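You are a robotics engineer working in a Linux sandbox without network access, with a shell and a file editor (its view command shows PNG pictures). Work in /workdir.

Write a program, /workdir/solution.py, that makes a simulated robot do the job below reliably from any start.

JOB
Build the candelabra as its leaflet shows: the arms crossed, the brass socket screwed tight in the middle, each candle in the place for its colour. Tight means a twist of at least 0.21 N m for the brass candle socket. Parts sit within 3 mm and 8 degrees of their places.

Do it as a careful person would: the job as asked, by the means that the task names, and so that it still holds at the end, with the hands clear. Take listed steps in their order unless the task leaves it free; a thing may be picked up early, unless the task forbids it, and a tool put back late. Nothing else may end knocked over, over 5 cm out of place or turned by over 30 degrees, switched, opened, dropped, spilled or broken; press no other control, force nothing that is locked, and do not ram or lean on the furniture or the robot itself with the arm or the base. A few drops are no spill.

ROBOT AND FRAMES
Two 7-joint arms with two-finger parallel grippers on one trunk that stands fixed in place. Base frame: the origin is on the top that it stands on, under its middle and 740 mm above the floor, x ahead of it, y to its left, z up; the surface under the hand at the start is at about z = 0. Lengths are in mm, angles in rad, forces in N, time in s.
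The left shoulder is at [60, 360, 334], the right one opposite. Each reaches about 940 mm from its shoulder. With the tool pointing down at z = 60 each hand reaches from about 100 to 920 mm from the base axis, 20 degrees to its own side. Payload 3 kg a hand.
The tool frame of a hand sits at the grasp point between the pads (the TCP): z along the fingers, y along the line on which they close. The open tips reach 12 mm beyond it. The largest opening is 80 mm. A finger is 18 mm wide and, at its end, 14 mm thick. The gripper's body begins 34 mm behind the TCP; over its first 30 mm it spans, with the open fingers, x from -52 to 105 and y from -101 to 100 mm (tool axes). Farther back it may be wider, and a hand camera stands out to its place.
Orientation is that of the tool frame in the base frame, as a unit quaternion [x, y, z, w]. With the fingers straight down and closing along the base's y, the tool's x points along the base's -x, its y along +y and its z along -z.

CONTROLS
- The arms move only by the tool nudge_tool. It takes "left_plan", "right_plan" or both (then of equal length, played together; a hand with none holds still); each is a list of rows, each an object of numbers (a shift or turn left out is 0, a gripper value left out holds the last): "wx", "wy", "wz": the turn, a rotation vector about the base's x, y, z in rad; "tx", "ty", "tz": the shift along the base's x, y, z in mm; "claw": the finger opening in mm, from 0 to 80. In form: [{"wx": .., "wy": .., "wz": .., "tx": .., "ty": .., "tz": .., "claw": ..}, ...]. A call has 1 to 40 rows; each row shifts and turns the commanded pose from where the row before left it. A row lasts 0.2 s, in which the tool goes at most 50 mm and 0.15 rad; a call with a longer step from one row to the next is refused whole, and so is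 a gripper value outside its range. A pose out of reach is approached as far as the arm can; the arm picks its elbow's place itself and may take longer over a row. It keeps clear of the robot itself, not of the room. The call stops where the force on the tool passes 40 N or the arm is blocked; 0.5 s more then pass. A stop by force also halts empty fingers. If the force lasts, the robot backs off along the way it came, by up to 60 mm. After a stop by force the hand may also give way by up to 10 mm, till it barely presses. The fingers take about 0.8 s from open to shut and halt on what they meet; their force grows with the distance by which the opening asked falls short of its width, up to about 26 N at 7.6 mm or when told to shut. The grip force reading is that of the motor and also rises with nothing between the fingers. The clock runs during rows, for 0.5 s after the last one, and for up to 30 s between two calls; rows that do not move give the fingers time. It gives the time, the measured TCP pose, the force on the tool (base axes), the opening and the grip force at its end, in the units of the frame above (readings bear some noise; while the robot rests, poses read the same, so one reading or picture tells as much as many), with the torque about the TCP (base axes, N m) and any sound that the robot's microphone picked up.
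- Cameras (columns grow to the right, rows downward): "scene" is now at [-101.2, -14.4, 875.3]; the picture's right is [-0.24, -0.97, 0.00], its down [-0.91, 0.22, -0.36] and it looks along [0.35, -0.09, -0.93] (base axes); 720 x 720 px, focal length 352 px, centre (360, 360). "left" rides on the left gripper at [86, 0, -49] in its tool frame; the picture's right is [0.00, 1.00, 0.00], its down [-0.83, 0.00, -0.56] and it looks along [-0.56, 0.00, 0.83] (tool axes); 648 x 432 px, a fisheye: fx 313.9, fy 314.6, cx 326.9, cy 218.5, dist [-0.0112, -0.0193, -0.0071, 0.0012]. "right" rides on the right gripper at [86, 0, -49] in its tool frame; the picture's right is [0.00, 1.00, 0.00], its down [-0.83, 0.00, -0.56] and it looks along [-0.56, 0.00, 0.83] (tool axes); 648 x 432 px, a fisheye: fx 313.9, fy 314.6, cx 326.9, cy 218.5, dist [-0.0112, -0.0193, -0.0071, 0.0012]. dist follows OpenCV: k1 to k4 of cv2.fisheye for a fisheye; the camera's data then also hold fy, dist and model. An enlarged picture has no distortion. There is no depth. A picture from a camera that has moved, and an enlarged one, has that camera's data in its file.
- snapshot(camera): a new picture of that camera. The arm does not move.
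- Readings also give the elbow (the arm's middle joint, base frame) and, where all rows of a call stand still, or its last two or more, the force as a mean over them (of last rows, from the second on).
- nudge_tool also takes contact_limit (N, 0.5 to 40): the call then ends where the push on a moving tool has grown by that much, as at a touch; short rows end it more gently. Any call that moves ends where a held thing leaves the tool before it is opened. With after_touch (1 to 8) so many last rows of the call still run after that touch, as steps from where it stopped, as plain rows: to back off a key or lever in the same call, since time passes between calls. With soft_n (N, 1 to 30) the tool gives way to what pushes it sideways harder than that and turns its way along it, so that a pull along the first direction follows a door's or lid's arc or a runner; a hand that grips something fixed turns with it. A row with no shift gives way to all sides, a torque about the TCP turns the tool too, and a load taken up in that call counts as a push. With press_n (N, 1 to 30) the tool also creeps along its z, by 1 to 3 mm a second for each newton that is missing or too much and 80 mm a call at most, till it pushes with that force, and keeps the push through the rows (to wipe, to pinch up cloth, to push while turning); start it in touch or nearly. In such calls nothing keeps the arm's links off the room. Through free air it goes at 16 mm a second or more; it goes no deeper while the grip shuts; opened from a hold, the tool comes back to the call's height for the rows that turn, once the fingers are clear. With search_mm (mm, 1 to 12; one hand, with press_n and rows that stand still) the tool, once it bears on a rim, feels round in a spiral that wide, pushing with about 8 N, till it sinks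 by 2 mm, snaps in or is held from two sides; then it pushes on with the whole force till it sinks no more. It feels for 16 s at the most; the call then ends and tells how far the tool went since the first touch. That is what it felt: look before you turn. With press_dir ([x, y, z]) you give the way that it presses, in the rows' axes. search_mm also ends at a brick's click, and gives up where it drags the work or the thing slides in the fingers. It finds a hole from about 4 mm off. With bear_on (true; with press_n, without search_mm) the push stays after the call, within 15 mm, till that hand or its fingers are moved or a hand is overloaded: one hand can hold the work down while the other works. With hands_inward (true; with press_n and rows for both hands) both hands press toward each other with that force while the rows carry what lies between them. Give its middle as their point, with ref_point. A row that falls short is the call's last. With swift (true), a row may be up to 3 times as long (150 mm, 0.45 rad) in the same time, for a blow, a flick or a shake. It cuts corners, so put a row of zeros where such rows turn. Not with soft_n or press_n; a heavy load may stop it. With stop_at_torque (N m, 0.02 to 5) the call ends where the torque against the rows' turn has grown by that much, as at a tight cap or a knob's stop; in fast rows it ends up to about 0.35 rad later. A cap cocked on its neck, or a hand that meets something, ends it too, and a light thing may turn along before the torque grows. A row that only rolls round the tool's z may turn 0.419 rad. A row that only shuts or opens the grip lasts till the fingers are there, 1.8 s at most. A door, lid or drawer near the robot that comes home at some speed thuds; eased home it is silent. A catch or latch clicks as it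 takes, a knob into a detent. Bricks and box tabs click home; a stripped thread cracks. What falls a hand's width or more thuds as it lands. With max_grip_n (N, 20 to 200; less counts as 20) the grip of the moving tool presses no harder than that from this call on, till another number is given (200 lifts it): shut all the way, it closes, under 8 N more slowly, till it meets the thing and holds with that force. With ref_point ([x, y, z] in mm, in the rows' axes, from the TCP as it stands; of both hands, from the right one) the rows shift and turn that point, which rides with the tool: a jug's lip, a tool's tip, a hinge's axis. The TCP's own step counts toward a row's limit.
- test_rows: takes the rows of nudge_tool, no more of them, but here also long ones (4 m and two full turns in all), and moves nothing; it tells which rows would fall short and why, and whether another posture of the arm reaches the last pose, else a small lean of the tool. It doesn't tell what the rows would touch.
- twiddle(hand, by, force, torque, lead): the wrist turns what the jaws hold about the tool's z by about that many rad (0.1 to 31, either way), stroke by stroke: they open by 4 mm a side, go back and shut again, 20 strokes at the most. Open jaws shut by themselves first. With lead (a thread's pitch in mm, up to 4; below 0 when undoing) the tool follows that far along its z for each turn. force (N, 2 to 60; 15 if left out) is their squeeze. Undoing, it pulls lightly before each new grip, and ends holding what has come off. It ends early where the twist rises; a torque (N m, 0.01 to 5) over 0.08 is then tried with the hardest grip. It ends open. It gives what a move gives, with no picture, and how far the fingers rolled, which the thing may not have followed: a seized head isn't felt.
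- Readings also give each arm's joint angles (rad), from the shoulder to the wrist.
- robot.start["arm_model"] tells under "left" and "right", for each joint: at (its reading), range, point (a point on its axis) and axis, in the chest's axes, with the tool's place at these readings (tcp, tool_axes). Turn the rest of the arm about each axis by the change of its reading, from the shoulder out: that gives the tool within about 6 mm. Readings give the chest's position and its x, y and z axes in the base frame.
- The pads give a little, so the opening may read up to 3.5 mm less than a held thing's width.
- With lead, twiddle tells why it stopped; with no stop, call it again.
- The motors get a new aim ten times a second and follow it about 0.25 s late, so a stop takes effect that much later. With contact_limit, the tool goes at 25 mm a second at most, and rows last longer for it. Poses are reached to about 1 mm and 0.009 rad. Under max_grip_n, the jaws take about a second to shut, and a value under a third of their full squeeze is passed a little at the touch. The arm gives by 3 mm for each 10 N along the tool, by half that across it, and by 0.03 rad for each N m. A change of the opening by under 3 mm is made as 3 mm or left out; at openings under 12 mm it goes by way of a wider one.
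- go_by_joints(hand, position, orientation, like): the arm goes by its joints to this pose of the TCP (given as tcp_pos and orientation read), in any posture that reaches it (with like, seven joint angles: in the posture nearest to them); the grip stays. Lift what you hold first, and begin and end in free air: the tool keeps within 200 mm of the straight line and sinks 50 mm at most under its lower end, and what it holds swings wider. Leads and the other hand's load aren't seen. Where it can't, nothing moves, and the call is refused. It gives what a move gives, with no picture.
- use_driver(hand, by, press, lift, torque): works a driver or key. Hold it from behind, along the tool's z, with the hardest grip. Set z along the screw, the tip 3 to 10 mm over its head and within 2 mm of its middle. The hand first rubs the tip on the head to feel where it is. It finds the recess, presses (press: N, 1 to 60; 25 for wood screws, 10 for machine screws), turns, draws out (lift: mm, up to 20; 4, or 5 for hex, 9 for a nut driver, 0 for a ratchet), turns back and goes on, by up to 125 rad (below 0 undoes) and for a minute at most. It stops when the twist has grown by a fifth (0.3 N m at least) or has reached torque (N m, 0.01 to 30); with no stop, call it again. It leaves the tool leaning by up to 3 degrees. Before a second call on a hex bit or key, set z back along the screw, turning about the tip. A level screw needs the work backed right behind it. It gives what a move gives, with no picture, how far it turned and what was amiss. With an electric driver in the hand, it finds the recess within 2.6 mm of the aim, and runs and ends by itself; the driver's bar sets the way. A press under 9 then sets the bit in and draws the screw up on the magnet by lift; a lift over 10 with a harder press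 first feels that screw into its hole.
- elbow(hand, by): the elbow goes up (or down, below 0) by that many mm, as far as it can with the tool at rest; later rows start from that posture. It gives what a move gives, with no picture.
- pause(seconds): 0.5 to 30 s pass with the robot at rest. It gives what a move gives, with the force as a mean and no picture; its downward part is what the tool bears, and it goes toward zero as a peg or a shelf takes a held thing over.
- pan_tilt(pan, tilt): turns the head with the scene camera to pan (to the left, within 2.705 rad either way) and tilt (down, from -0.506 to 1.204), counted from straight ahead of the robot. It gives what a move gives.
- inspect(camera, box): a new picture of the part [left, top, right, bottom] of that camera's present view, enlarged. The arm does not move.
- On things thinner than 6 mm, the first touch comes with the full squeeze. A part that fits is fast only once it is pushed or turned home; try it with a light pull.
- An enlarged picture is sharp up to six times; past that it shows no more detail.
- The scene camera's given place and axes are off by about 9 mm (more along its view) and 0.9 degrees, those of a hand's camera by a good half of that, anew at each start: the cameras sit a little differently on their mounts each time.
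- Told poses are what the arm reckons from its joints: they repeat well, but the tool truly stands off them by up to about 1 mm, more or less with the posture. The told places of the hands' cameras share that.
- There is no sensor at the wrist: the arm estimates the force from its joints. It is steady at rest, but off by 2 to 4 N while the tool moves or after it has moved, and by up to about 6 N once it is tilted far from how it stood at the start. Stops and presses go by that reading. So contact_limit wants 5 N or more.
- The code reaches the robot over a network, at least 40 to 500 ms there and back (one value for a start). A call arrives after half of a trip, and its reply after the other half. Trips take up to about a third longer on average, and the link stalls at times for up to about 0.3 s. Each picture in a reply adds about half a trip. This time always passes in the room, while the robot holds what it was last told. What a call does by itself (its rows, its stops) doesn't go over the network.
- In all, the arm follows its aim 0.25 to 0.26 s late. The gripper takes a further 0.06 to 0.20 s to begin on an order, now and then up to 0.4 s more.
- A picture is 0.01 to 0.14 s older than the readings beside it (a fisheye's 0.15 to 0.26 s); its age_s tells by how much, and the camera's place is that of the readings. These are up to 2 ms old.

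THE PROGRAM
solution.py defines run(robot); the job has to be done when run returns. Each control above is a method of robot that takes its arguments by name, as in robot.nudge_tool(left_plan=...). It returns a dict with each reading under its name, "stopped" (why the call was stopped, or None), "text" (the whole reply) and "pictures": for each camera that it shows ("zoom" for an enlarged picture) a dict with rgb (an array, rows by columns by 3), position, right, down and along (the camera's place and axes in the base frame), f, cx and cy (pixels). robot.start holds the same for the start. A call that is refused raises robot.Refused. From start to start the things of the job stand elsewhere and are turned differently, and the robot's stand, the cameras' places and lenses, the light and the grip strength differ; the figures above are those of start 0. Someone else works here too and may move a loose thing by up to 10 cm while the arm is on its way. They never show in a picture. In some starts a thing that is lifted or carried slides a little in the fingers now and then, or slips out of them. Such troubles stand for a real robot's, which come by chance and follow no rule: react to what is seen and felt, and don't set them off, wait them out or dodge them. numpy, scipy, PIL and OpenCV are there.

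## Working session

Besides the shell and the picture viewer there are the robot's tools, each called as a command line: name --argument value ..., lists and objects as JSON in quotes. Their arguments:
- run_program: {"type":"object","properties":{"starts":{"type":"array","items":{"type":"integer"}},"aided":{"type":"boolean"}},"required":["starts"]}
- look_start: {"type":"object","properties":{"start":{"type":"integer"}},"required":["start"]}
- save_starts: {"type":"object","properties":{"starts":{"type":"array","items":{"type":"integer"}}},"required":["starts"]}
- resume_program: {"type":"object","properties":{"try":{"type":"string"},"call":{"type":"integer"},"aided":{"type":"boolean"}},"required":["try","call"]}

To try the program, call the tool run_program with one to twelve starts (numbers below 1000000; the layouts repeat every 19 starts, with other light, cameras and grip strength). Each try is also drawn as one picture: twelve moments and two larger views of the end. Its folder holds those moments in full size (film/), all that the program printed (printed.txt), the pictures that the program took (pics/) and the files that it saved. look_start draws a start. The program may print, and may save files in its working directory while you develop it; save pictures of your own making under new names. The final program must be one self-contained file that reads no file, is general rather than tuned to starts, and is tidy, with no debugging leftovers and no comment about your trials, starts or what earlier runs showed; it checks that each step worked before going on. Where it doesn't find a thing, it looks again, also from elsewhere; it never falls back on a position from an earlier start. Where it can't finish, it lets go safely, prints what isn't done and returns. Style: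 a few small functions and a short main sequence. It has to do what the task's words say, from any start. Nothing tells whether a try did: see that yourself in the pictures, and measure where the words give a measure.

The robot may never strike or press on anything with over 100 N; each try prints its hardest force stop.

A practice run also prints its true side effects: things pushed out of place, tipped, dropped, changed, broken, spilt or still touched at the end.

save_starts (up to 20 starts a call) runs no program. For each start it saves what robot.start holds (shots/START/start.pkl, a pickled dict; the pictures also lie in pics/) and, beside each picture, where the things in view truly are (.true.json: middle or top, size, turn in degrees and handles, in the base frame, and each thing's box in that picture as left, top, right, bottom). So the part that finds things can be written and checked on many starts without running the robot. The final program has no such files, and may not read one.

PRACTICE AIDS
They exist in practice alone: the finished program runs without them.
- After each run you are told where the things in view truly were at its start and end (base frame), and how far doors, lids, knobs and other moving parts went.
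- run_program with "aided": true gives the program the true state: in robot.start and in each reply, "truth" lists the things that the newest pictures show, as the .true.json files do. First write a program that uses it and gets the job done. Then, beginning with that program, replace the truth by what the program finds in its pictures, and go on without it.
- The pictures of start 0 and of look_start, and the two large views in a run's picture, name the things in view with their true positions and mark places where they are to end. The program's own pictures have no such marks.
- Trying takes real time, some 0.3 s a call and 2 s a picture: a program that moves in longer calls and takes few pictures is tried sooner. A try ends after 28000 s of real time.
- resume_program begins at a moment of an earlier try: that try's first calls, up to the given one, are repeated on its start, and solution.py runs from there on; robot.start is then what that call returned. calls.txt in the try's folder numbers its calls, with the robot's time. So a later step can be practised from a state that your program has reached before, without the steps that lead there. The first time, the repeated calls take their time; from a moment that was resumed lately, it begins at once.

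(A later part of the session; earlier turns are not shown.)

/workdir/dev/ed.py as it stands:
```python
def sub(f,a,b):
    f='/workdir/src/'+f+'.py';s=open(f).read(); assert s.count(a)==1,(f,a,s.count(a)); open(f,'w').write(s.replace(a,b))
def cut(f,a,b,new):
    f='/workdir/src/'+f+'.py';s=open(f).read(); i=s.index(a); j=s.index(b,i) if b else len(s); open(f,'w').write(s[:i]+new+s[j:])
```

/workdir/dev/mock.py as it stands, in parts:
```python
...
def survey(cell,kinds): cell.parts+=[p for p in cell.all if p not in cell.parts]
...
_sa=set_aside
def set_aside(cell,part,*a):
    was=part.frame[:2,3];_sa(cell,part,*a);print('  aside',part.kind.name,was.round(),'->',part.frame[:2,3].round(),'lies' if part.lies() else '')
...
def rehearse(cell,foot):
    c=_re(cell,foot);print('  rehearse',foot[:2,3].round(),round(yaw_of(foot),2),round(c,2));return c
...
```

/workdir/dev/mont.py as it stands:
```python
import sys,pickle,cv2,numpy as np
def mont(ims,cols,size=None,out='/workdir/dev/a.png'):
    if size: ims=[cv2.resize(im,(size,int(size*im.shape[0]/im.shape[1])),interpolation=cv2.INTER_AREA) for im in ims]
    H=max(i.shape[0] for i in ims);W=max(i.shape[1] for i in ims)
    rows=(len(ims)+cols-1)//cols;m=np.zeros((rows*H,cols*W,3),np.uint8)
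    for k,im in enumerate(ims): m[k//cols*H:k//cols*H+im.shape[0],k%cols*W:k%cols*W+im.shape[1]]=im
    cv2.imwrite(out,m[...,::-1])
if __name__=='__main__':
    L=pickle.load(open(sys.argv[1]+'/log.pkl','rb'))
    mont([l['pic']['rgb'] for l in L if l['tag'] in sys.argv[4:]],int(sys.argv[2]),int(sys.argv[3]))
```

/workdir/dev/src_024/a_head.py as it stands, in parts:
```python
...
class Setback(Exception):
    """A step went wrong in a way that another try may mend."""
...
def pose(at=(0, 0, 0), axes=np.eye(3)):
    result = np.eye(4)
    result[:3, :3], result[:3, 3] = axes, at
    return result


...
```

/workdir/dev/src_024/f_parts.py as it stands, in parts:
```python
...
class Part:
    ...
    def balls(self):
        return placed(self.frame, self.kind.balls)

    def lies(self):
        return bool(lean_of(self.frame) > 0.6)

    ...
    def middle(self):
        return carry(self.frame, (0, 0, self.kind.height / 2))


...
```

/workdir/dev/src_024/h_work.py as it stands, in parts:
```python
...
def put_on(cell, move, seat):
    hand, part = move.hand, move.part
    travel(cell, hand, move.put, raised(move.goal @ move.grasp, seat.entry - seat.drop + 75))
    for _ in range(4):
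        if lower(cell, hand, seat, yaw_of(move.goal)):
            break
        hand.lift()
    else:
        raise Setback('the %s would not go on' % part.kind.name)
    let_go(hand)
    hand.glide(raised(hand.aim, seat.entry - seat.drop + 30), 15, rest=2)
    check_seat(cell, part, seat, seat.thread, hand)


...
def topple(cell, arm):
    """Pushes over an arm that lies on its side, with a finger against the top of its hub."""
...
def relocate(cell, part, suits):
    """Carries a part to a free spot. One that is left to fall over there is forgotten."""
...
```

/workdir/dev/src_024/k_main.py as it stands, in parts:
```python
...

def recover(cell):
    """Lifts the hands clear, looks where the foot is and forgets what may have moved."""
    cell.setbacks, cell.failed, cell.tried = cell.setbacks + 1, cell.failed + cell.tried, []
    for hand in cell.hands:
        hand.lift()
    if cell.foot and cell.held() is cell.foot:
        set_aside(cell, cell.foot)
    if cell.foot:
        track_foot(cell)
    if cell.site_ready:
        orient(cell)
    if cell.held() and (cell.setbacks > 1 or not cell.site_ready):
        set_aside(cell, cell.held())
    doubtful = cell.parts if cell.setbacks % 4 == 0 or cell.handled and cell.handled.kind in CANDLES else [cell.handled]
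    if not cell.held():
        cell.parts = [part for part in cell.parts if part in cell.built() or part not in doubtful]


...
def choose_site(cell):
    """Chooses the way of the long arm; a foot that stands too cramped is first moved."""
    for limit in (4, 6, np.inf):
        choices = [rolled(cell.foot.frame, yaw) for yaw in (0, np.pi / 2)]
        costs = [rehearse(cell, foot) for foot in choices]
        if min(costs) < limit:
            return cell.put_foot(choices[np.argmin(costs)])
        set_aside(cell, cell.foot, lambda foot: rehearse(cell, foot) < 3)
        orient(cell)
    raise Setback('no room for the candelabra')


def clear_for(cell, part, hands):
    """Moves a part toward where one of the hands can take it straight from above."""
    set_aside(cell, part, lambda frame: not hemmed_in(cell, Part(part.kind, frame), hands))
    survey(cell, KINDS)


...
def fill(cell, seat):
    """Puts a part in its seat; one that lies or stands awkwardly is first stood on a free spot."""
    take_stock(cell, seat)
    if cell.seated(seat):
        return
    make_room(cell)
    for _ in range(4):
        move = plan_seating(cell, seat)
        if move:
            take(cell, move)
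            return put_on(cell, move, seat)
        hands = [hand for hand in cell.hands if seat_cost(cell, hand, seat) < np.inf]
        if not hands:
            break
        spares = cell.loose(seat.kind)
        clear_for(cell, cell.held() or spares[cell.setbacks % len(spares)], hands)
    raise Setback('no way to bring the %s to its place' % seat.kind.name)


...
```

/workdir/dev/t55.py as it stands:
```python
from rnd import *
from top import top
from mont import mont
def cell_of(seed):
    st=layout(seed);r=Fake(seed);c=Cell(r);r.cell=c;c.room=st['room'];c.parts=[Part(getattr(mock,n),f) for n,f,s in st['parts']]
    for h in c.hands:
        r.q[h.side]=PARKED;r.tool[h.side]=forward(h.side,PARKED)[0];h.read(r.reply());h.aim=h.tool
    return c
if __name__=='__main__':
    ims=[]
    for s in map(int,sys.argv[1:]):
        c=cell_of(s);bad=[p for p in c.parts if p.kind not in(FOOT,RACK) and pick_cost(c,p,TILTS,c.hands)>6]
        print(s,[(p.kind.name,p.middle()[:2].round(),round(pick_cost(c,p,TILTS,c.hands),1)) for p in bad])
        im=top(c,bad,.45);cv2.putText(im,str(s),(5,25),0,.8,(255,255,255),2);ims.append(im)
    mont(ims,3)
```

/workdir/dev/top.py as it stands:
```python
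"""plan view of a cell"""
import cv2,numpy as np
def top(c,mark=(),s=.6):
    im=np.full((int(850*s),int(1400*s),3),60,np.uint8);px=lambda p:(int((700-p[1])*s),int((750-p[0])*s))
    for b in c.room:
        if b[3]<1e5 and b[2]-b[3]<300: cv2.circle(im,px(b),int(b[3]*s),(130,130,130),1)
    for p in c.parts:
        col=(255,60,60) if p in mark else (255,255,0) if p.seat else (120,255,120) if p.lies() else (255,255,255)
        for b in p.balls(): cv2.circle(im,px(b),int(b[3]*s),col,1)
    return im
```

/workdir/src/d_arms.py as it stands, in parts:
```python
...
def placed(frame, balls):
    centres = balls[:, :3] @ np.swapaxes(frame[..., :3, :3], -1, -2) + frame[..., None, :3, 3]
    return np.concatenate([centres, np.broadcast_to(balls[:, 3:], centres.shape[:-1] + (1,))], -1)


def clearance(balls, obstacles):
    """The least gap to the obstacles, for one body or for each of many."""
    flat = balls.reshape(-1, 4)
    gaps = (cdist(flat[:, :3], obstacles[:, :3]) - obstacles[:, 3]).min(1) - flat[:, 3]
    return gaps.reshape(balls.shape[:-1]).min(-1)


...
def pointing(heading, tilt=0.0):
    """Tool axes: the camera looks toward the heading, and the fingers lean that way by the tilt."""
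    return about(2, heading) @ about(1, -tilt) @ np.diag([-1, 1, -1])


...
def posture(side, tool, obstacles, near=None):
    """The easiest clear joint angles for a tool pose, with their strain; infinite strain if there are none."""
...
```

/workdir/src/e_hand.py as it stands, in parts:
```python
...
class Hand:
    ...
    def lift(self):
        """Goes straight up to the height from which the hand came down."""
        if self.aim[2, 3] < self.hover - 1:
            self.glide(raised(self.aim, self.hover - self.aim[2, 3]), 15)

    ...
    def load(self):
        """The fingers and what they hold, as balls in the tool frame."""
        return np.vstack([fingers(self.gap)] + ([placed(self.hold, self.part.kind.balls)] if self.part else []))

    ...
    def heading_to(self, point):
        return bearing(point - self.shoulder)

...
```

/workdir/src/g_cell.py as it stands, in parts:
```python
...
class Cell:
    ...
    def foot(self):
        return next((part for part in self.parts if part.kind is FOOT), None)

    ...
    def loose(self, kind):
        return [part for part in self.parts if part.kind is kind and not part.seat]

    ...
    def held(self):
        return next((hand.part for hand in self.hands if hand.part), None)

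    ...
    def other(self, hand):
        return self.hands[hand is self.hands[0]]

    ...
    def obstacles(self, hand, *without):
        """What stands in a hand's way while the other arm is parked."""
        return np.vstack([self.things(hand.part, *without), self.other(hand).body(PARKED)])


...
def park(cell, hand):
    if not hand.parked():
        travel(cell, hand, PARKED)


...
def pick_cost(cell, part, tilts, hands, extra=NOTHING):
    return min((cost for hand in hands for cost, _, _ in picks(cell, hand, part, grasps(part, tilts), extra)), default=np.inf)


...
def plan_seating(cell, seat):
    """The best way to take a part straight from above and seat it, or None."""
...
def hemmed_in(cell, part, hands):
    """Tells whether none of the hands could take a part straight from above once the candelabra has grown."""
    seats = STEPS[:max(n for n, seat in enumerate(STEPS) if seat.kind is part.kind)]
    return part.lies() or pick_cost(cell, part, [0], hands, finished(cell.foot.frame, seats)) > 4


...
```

View /workdir/dev/a.png

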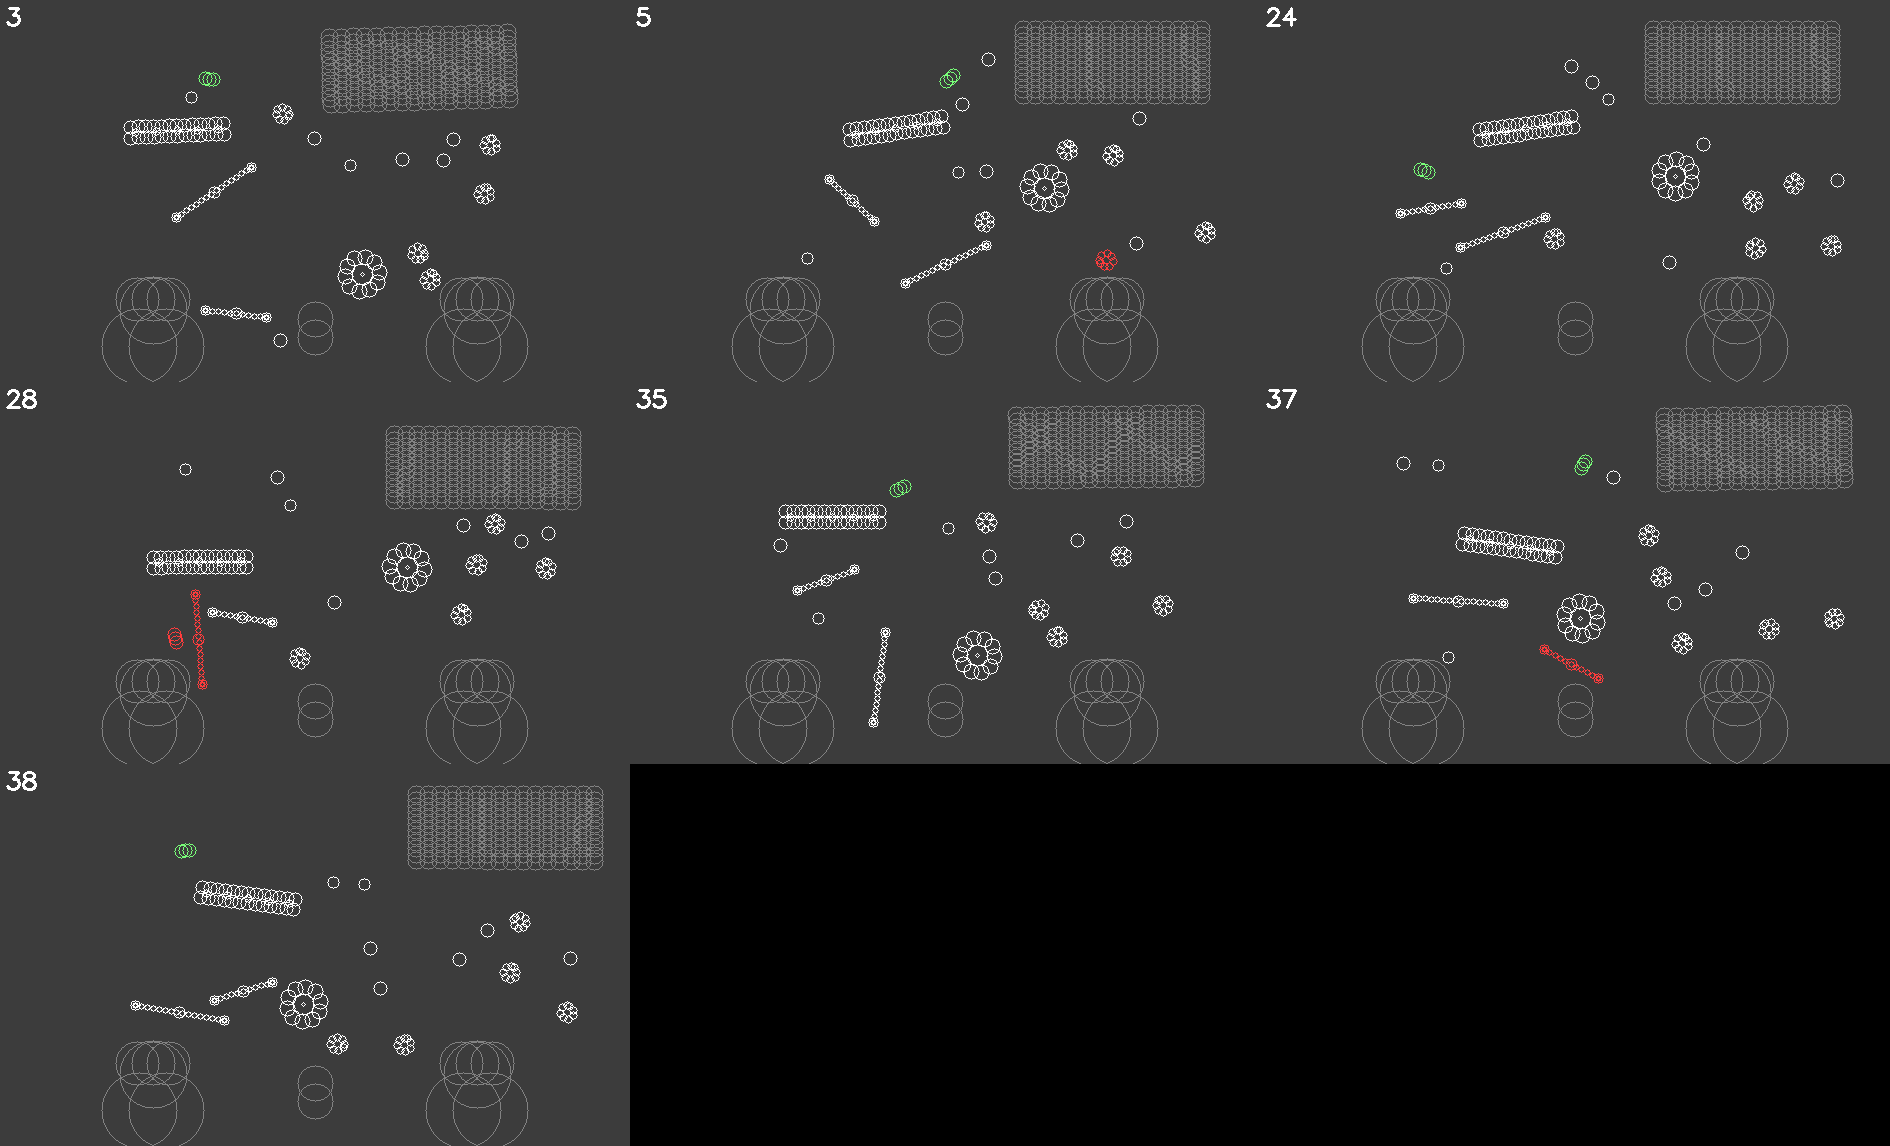

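```bash
cd /workdir/dev; cat > e11.py <<'E'
from ed import *
cut('h_work','def set_aside(',None,'''def free(cell, part, suits):
    """Carries, tows or topples a part, whichever is safer where it is. Tells whether there was a way."""
    if cell.held() or part is cell.foot:
        return relocate(cell, part, suits)
    if part.kind in ARMS and part.lies():
        return topple(cell, part) or tow(cell, part)
    if pick_cost(cell, part, TILTS, cell.hands) > 5:
        return tow(cell, part) or relocate(cell, part, suits)
    return relocate(cell, part, suits) or tow(cell, part)


def set_aside(cell, part, suits=lambda frame: True):
    """Brings a part nearer to standing on a free spot, or else takes a neighbour out of its way. Tells whether it did."""
    cell.handled = part
    if free(cell, part, suits):
        return True
    gaps = {other: clearance(other.balls(), part.balls()) for kind in KINDS[2:] for other in cell.loose(kind) if other is not part}
    near = [other for other in sorted(gaps, key=gaps.get) if gaps[other] < 90 and not cell.held()]
    part.vetted = not any(free(cell, other, lambda frame: norm(frame[:3, 3] - part.middle()) > 200) for other in near)
    return not part.vetted
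''')
sub('k_main','''    if cell.foot and cell.held() is cell.foot:
        set_aside(cell, cell.foot)
''','''    if cell.foot and cell.held() is cell.foot:
        put_down(cell)
''')
sub('k_main','''        set_aside(cell, cell.held())
    doubtful''','''        put_down(cell)
    doubtful''')
sub('k_main','''        hand.lift()
        if hand.part:
            set_aside(cell, hand.part)
        park(cell, hand)''','''        hand.lift()
        put_down(cell)
        park(cell, hand)''')
sub('k_main','def recover(cell):','''def put_down(cell):
    if cell.held() and not set_aside(cell, cell.held()):
        raise Setback('no place to put down the ' + cell.held().kind.name)


def recover(cell):''')
sub('k_main','''    if cell.held() and (cell.setbacks > 1 or not cell.site_ready):''','''    if cell.setbacks > 1 or not cell.site_ready:''')
sub('k_main','''    set_aside(cell, part, lambda frame: not hemmed_in(cell, Part(part.kind, frame), hands))
    survey(cell, KINDS)
''','''    moved = set_aside(cell, part, lambda frame: not hemmed_in(cell, Part(part.kind, frame), hands))
    survey(cell, KINDS)
    return moved
''')
sub('k_main','''    """Moves a part toward where one of the hands can take it straight from above."""''','''    """Moves a part toward where one of the hands can take it straight from above. Tells whether anything was moved."""''')
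sub('k_main','''    for _ in range(4):
        move = plan_seating(cell, seat)''','''    for _ in range(6):
        move = plan_seating(cell, seat)''')
sub('k_main','''        if not hands:
            break
        spares = cell.loose(seat.kind)
        clear_for(cell, cell.held() or spares[cell.setbacks % len(spares)], hands)
''','''        spares = np.roll([cell.held()] if cell.held() else cell.loose(seat.kind), cell.setbacks)
        if not hands or not any(clear_for(cell, part, hands) for part in spares):
            break
''')
sub('k_main','''        set_aside(cell, cell.foot, lambda foot: rehearse(cell, foot) < 3)
''','''        set_aside(cell, cell.foot, lambda foot: rehearse(cell, foot) < 3)
        survey(cell, KINDS)
''')
E
python e11.py; sed -i "s/was=part.frame\[:2,3\];_sa(cell,part,\*a);print(\(.*\))$/was=part.frame[:2,3];ok=_sa(cell,part,*a);print(\1,'' if ok else 'FAILED');return ok/" mock.py; grep -n -A1 "^def set_aside" mock.py; cat > t56.py <<'E'
from t55 import *
c=cell_of(35);pt=c.foot.middle();print(pt)
for hand,back,off in product(c.hands,(0,-30,30),(0.8,-0.8,0,1.6,-1.6,2.2,-2.2)):
    hd=hand.heading_to(pt)+off;tool=pose((*(pt[:2]-back*np.array([np.cos(hd),np.sin(hd)])),183),pointing(hd));ob=np.vstack([TABLE,c.obstacles(hand)])
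    s=posture(hand.side,tool,ob)[1];g=clearance(placed(tool,np.vstack([PALM,hand.load()])),ob)
    if s<5 and g>0: print(hand.side,back,off,round(s,1),round(g))
E
OMP_NUM_THREADS=1 python t56.py;  export OMP_NUM_THREADS=1 OPENBLAS_NUM_THREADS=1; echo 3 5 24 28 37 38 | tr ' ' '\n' | timeout 540 xargs -P 2 -I{} sh -c 'timeout 500 python -u rnd.py {} > rnd/{}.txt 2>&1'; for s in 3 5 24 28 37 38; do uniq -c rnd/$s.txt | cut -c1-110 | grep  "END\|FAIL\|Setb\|drag\|Err" | head -8; done
```

```text
63:def set_aside(cell,part,*a):
64-    was=part.frame[:2,3];ok=_sa(cell,part,*a);print('  aside',part.kind.name,was.round(),'->',part.frame[:2,3].round(),'lies' if part.lies() else '','' if ok else 'FAILED');return ok
[142.16 -72.73  67.  ]
right 0 0.8 3.3 52
right 0 -0.8 3.7 36
right 0 0 3.1 16
right 0 1.6 3.4 52
right 0 2.2 3.4 46
right 0 -2.2 3.6 21
right -30 0.8 1.8 33
right -30 -0.8 1.9 58
right -30 0 1.7 10
right -30 1.6 3.0 33
right -30 -1.6 4.8 34
right 30 1.6 2.8 58
right 30 2.2 2.0 58
right 30 -2.2 2.2 8
left 0 2.2 1.5 19
left -30 0.8 0.9 33
left -30 2.2 1.9 37
left 30 -0.8 0.7 27
left 30 2.2 1.4 8
left 30 -2.2 1.0 58
      1   drag drip pan [ 172. -359.] -> [ 242. -359.] 5.5
      1    END 5 placed 20 sim 1240 s, cpu 52 s
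      1   drag long bead [154. 286.] -> [154. 216.] 6.5
      1    END 24 placed 20 sim 1205 s, cpu 70 s
      1   drag long arm [177. 258.] -> [177. 118.] 2.0
      1   drag brass socket [198. 315.] -> [198. 245.] 5.9
      1    END 28 placed 20 sim 1300 s, cpu 60 s
      1   aside long bead [139. 282.] -> [139. 282.]  FAILED
      1   drag short arm [123.   8.] -> [193.  78.] 3.4
      1   aside long bead [139. 282.] -> [139. 282.]  FAILED
      1 Setback: no way to bring the long bead to its place
      1   aside long bead [139. 282.] -> [139. 282.]  FAILED
      1 Setback: no way to bring the long bead to its place
      1   aside long bead [139. 282.] -> [139. 282.]  FAILED
      1 Setback: no way to bring the long bead to its place
      1    END 38 placed 20 sim 1197 s, cpu 44 s
```

```bash
cd /workdir; wc -l src/*; cat src/a_head.py src/b_shapes.py src/c_vision.py
```

```text
   95 src/a_head.py
  116 src/b_shapes.py
  146 src/c_vision.py
  157 src/d_arms.py
  132 src/e_hand.py
  110 src/f_parts.py
  402 src/g_cell.py
  284 src/h_work.py
  228 src/i_survey.py
   34 src/j_calibrate.py
  146 src/k_main.py
 1850 total
"""Builds the candelabra of the leaflet with two arms and their hand cameras.

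Lengths are in mm, angles in rad. A pose is a 4 x 4 matrix in the base frame.
"""
from collections import Counter
from copy import copy
from dataclasses import dataclass
from itertools import accumulate, chain as concatenated, groupby, islice, product

import cv2
import numpy as np
from numpy.linalg import inv, norm
from scipy.optimize import least_squares
from scipy.sparse.csgraph import dijkstra
from scipy.spatial.distance import cdist
from scipy.spatial.transform import Rotation


class Setback(Exception):
    """A step went wrong in a way that another try may mend."""


# ---------------------------------------------------------------- geometry

def pose(at=(0, 0, 0), axes=np.eye(3)):
    result = np.eye(4)
    result[:3, :3], result[:3, 3] = axes, at
    return result


def turn(vector):
    return Rotation.from_rotvec(vector).as_matrix()


def about(axis, angle):
    """Rotation matrices about x (0), y (1) or z (2), for one angle or many."""
    i, j = (axis + 1) % 3, (axis + 2) % 3
    result = np.zeros(np.shape(angle) + (3, 3))
    result[..., axis, axis] = 1
    result[..., i, i] = result[..., j, j] = np.cos(angle)
    result[..., j, i], result[..., i, j] = np.sin(angle), -np.sin(angle)
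    return result


def upright(at, yaw=0.0):
    return pose(at, about(2, yaw))


def shifted(frame, by):
    return pose(frame[:3, 3] + by, frame[:3, :3])


def raised(frame, by):
    return shifted(frame, (0, 0, by))


def rolled(frame, by):
    return pose(frame[:3, 3], about(2, by) @ frame[:3, :3])


def carry(frame, points):
    return np.asarray(points) @ frame[:3, :3].T + frame[:3, 3]


def yaw_of(frame):
    return bearing(frame[:, 0])


def bearing(vector):
    return np.arctan2(vector[1], vector[0])


def lean_of(frame):
    return np.arccos(np.clip(frame[2, 2], -1, 1))


def unit(vectors):
    return vectors / np.maximum(norm(vectors, axis=-1, keepdims=True), 1e-9)


def difference(start, end):
    """The shift and the rotation vector that take one pose to another."""
    return np.r_[end[:3, 3] - start[:3, 3], Rotation.from_matrix(end[:3, :3] @ start[:3, :3].T).as_rotvec()]


def label(frame):
    return (np.round(frame, 2) + 0.0).tobytes()


def grid(reach, step):
    """Offsets on a lattice; reach and step hold one value for each axis."""
    axes = [s * np.arange(-round(r / s), round(r / s) + 1) for r, s in np.broadcast(reach, step)]
    return np.stack(np.meshgrid(*axes), -1).reshape(-1, len(axes))


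# ---------------------------------------------------------------- shapes of the parts

def ring(radius, z):
    """Points and tangents of a level circle."""
    angle = np.linspace(0, 2 * np.pi, int(np.clip(4 * radius, 24, 60)), endpoint=False)
    c, s = np.cos(angle), np.sin(angle)
    return np.c_[radius * c, radius * s, z + 0 * c], np.c_[-s, c, 0 * c]


def line(start, end):
    count = int(np.clip(norm(end - start), 8, 30))
    return np.linspace(start, end, count + 4)[2:-2], np.tile(unit(end - start), (count, 1))


def joined(edges):
    return tuple(map(np.vstack, zip(*edges)))


class Turned:
    """A round solid. Outside and bore are profiles of (radius, height); rims are its sharp circles, seen from above or below."""

    def __init__(self, outside, rims, bore=((0, 0),), rims_below=None):
        self.outside, self.bore = np.array(outside, float).T, np.array(bore, float).T
        self.rims = joined([ring(*rim) for rim in rims])
        self.rims_below = joined([ring(*rim) for rim in rims_below]) if rims_below else self.rims

    def holds(self, points):
        radius, z = norm(points[..., :2], axis=-1), points[..., 2]
        outer = np.interp(z, *self.outside[::-1], left=0, right=0)
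        return (radius < outer - 0.15) & (radius > np.interp(z, *self.bore[::-1]) - 0.01)

    def edges(self, eye):
        """The rims, and the outline where the lines of sight graze the solid."""
        z = np.linspace(*self.outside[1, [0, -1]], 26)[1:-1]
        below, radius, above = (np.interp(z + dz, *self.outside[::-1]) for dz in (-0.01, 0, 0.01))
        slope = (above - below) / 0.02
        cosine = (radius + slope * (eye[2] - z)) / max(norm(eye[:2]), 1e-6)
        z, radius, slope, cosine = (np.tile(v[abs(cosine) < 1], 2) for v in (z, radius, slope, cosine))
        angle = np.arctan2(eye[1], eye[0]) + np.arccos(cosine) * np.repeat([1, -1], len(z) // 2)
        points = np.c_[radius * np.cos(angle), radius * np.sin(angle), z]
        tangents = unit(np.cross(np.c_[np.cos(angle), np.sin(angle), -slope], eye - points))
        return joined([self.rims if eye[2] > 0 else self.rims_below, (points, tangents)])


class Block:
    """A box around the z axis. Only the edges of its top are looked for."""

    def __init__(self, length, width, bottom, top):
        self.low, self.high = np.array([-length / 2, -width / 2, bottom]), np.array([length / 2, width / 2, top])
        corners = self.high * np.array([(1, 1, 1), (-1, 1, 1), (-1, -1, 1), (1, -1, 1)])
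        self.lines = joined(map(line, corners, np.roll(corners, 1, 0)))

    def holds(self, points):
        return ((points > self.low + 0.05) & (points < self.high - 0.05)).all(-1)

    def edges(self, eye):
        return self.lines


class Sheet:
    """A leaning sheet that stands on the y axis. Its bottom edge and the lower part of its sides are looked for."""

    def __init__(self, width, slant):
        left = np.array([0, width / 2, 0])
        self.lines = joined([line(left, 0 * left), line(-left, 0 * left), line(left, left + slant / 2), line(-left, slant / 2 - left)])

    def holds(self, points):
        return np.zeros(points.shape[:-1], bool)

    def edges(self, eye):
        return self.lines


class Compound:
    """Solids in a row, each given with its place along x."""

    def __init__(self, *pieces):
        self.pieces = [(solid, np.array([x, 0, 0])) for solid, x in pieces]

    def holds(self, points):
        return np.any([solid.holds(points - at) for solid, at in self.pieces], 0)

    def edges(self, eye):
        found = [(solid.edges(eye - at), at) for solid, at in self.pieces]
        return joined([(points + at, tangents) for (points, tangents), at in found])


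def socket_shape(cup, mouth):
    return Turned([(11.5, 0), (11.5, 3), (8, 6), (8, 11), (cup - 0.9, 15), (cup, 19), (cup, 36.3), (cup + 1, 38.5), (cup + 1, 40)],
                  [(11.5, 0), (11.5, 3), (8, 6), (4.2, 0), (cup - 0.9, 15), (cup + 1, 40), (mouth, 40)],
                  [(4.2, 0), (4.2, 14), (0, 14.1), (0, 18), (mouth - 1, 18.1), (mouth - 1, 38), (mouth, 40)])


def bead_shape(face, belly, height):
    z = np.linspace(0, height, 13)
    radius = np.sqrt(belly ** 2 - (belly ** 2 - face ** 2) * (2 * z / height - 1) ** 2)
    return Turned(np.c_[radius, z], product((face, 6.33), (0, height)), [(6.33, 0)])


def arm_shape(reach):
    return Compound((HUB, 0), (Block(9.7, 9.7, 5, 9), 0), (Block(2 * reach, 10.6, 0, 8.3), 0), (ARM_END, reach), (ARM_END, -reach))


BASE = Turned([(54.7, 0), (54.7, 5.7), (46, 11), (44.2, 13.6), (20, 22), (14, 26), (15, 29.5)], [(54.7, 5.7), (44.25, 13.6), (15, 29.5)])
THREAD = Turned([(3.98, 120), (3.98, 132.3), (3, 134)], [(3, 134)])
HUB = Turned([(13.96, 0), (13.96, 9)], [(13.96, 0), (13.96, 9)])
PIN = Turned([(3.96, 3), (3.96, 14.3), (2.8, 16)], [(2.8, 16)])
ARM_END = Turned([(12, 0), (12, 8.2), (11.3, 9), (3.96, 9.01), (3.96, 23.3), (2.8, 25)], [(11.9, 0), (11.55, 8.6), (2.8, 25)])
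DISH = Turned([(12, 0), (22.4, 1), (22.9, 1.8), (22.9, 9)], [(22.92, 9), (21.57, 9), (4.54, 3)],
              [(4.5, 0), (4.5, 3), (21.6, 3.5), (21.6, 9)], [(22.4, 1), (4.54, 0)])
RING = Turned([(11.9, 0), (11.9, 11.5), (11.45, 12)], [(11.87, 0.2), (11.44, 12), (6.81, 12)], [(6.4, 11.5), (6.81, 12)])
TAPER = Compound((Turned([(10.28, 0), (10.28, 77.9)], [(10.28, 0)]), 0), (Turned([(10.28, 77.9), (3.34, 90)], [(3.34, 90)]), 0),
                 (Turned([(0.63, 90), (0.63, 97.9)], [(0.63, 97.9)]), 0))
STEM = Compound((Block(8.82, 8.82, 29.5, 119.5), 0), (THREAD, 0))
SLANT = np.array([160, 0, 277])
LEAFLET = Sheet(425, SLANT)
# ---------------------------------------------------------------- fitting shapes to pictures

class View:
    """A picture with its camera; mount is the camera's true pose in its told one."""

    def __init__(self, picture, mount):
        axes = np.column_stack([picture['right'], picture['down'], picture['along']])
        self.told = pose(picture['position'], Rotation.from_matrix(axes).as_matrix())
        self.frame = self.told @ mount
        self.eye = self.frame[:3, 3]
        self.rgb = picture['rgb']
        self.focus = np.array([picture['f'], picture.get('fy', picture['f'])])
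        self.centre = np.array([picture['cx'], picture['cy']])
        self.fisheye = picture['dist'] if picture.get('model') == 'fisheye' else None
        self.blurs = {}
        self.cover = np.zeros((0, 4))

    def bent(self, angle):
        """Distance from the picture's centre, in focal lengths, of a ray at this angle."""
        if self.fisheye is None:
            return np.tan(np.minimum(angle, 1.5))
        return angle * (1 + sum(k * angle ** (2 * n + 2) for n, k in enumerate(self.fisheye)))

    def project(self, points):
        local = (points - self.eye) @ self.frame[:3, :3]
        if self.fisheye is None:
            return self.centre + self.focus * local[..., :2] / np.maximum(local[..., 2:], 1)
        angle = np.arctan2(norm(local[..., :2], axis=-1, keepdims=True), local[..., 2:])
        return self.centre + self.focus * unit(local[..., :2]) * self.bent(np.minimum(angle, 1.35))

    def rays(self, pixels):
        flat = (pixels - self.centre) / self.focus
        angles = np.linspace(0, 1.35, 2000)
        angle = np.interp(norm(flat, axis=-1, keepdims=True), self.bent(angles), angles)
        return np.concatenate([unit(flat) * np.sin(angle), np.cos(angle)], -1) @ self.frame[:3, :3].T

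    def on_level(self, pixels, z):
        rays = self.rays(pixels)
        return self.eye + rays * (z - self.eye[2]) / np.minimum(rays[..., 2:], -0.02)

    def shows(self, pixels):
        return ((pixels > 2) & (pixels < np.array(self.rgb.shape[1::-1]) - 3)).all(-1)

    def covered(self, points):
        """Marks the points that lie in or behind a ball of the cover."""
        rays, centres = unit(points - self.eye), self.cover[:, :3] - self.eye
        depth = np.clip(rays @ centres.T, 0, norm(points - self.eye, axis=1, keepdims=True))
        return (norm(depth[..., None] * rays[:, None] - centres, axis=2) < self.cover[:, 3]).any(1)

    def pixels_per_mm(self, point):
        return self.focus[0] / norm(point - self.eye)

    def edge_map(self, blur):
        """The structure tensor (xx, xy, yy) of the colours, scaled to the height of a step."""
        blur = round(max(blur, 0.8), 1)
        if blur not in self.blurs:
            smooth = cv2.GaussianBlur(self.rgb.astype(np.float32), (0, 0), blur) * (1.25 * np.hypot(blur, 0.8))
            dx, dy = (cv2.Sobel(smooth, -1, a, 1 - a, ksize=1) for a in (1, 0))
            self.blurs[blur] = np.dstack([(a * b).mean(2) for a, b in ((dx, dx), (dx, dy), (dy, dy))])
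        return self.blurs[blur]

    def contrast(self, pixels, normals, blur):
        """Height of the step in colour across the normals, less that along them."""
        maps = pixels.astype(np.float32)
        xx, xy, yy = cv2.split(cv2.remap(self.edge_map(blur), maps, None, cv2.INTER_LINEAR))
        nx, ny = normals[..., 0], normals[..., 1]
        across = np.maximum(xx * nx * nx + 2 * xy * nx * ny + yy * ny * ny, 0)
        return np.maximum(np.sqrt(across) - 1.5 * np.sqrt(np.maximum(xx + yy - across, 0)), 0)


def model_edges(shape, frame, view):
    """The shape's edges that the view shows: points, tangents, pixels and normals in the picture."""
    eye = carry(inv(frame), view.eye)
    points, tangents = shape.edges(eye)
    hidden = shape.holds(points[:, None] + np.geomspace(0.6, 90, 24)[:, None] * unit(eye - points)[:, None]).any(1)
    points, tangents = carry(frame, points[~hidden]), tangents[~hidden] @ frame[:3, :3].T
    pixels = view.project(points)
    along = unit(view.project(points + 0.01 * tangents) - pixels)
    keep = view.shows(pixels) & ~view.covered(points)
    return points[keep], tangents[keep], pixels[keep], along[keep, ::-1] * (1, -1)


def likely_poses(shape, frames, view, offsets, blur_mm, count):
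    """The few shifted frames whose edges fall best on edges of the picture."""
    peaks = []
    for frame in frames:
        points, _, _, normals = model_edges(shape, frame, view)
        if len(points) < 12:
            continue
        every = slice(None, None, len(points) // 120 + 1)
        blur = blur_mm * view.pixels_per_mm(frame[:3, 3])
        contrast = np.vstack([view.contrast(view.project(points[every] + some[:, None]), normals[every], blur)
                              for some in np.array_split(offsets, len(offsets) // 4000 + 1)])
        score = (contrast / (contrast + 15)).mean(1)
        for _ in range(count):
            best = score.argmax()
            peaks.append((score[best], shifted(frame, offsets[best])))
            score[norm(offsets - offsets[best], axis=1) <= 3 * blur_mm] = -1
    return [frame for score, frame in sorted(peaks, key=lambda peak: -peak[0])[:count] if score > 0]


def edge_residuals(shape, frame, view, window):
    """For each model edge: its distance from the nearest strong edge, and how a move changes that."""
    points, tangents, pixels, normals = model_edges(shape, frame, view)
    if not len(points):
        return np.zeros(0), np.zeros((0, 6))
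    scale = view.pixels_per_mm(frame[:3, 3])
    width = max(window * scale, 2)
    steps = np.linspace(-width, width, 25)
    contrast = view.contrast(pixels[:, None] + steps[:, None] * normals[:, None], normals[:, None], 0.12 * scale)
    before, here, after = contrast[:, :-2], contrast[:, 1:-1], contrast[:, 2:]
    merit = np.sqrt(here) * np.exp(-(steps[1:-1] / width) ** 2) * ((here >= before) & (here >= after) & (here > 6))
    pick = np.arange(len(points)), merit.argmax(1)
    bend = np.minimum(before - 2 * here + after, -1e-6)[pick]
    found = steps[pick[1] + 1] + (steps[1] - steps[0]) * np.clip(0.5 * (before - after)[pick] / bend, -1, 1)
    planes = unit(np.cross(view.rays(pixels + found[:, None] * normals), tangents))
    distance = np.where(merit[pick] > 0, ((points - view.eye) * planes).sum(1), 99)
    return distance, np.hstack([planes, np.cross(points - frame[:3, 3], planes)])


def refine(shape, frame, views, slack, axes=np.eye(3), coarse=()):
    """Moves the frame till its edges fit. Slack tells how far it may shift along and turn about the axes."""
    freedom = np.kron(np.eye(2), axes) * slack
    grain = max(1.0, 4 / min(view.pixels_per_mm(frame[:3, 3]) for view in views))
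    moved, weight = np.zeros(6), np.zeros(1)
    for window in grain * np.array([*coarse, 0.9, 0.7, 0.5, 0.4, 0.4]):
        distance, slope = map(np.concatenate, zip(*(edge_residuals(shape, frame, v, window) for v in views)))
        if len(distance) < 12:
            return frame, 0.0
        slope, step = slope @ freedom, np.zeros(6)
        for _ in range(3):
            weight = 1 / (1 + ((distance + slope @ step) / (0.4 * window)) ** 2) ** 2
            trust = weight / 0.3 ** 2
            step = -np.linalg.solve((slope.T * trust) @ slope + np.eye(6), slope.T @ (trust * distance) + moved)
        moved += step
        change = freedom @ step
        frame = pose(frame[:3, 3] + change[:3], turn(change[3:]) @ frame[:3, :3])
    return frame, weight.mean()


def fit(shape, frames, view, offsets, slack, axes=np.eye(3), blur_mm=0.4, coarse=()):
    """Searches the offsets from the frames for the shape. Gives its pose and the share of its edges seen."""
    found = [refine(shape, frame, [view], slack, axes, coarse) for frame in likely_poses(shape, frames, view, offsets, blur_mm, 3)]
    return max(found, key=lambda result: result[1], default=(frames[0], 0.0))
```

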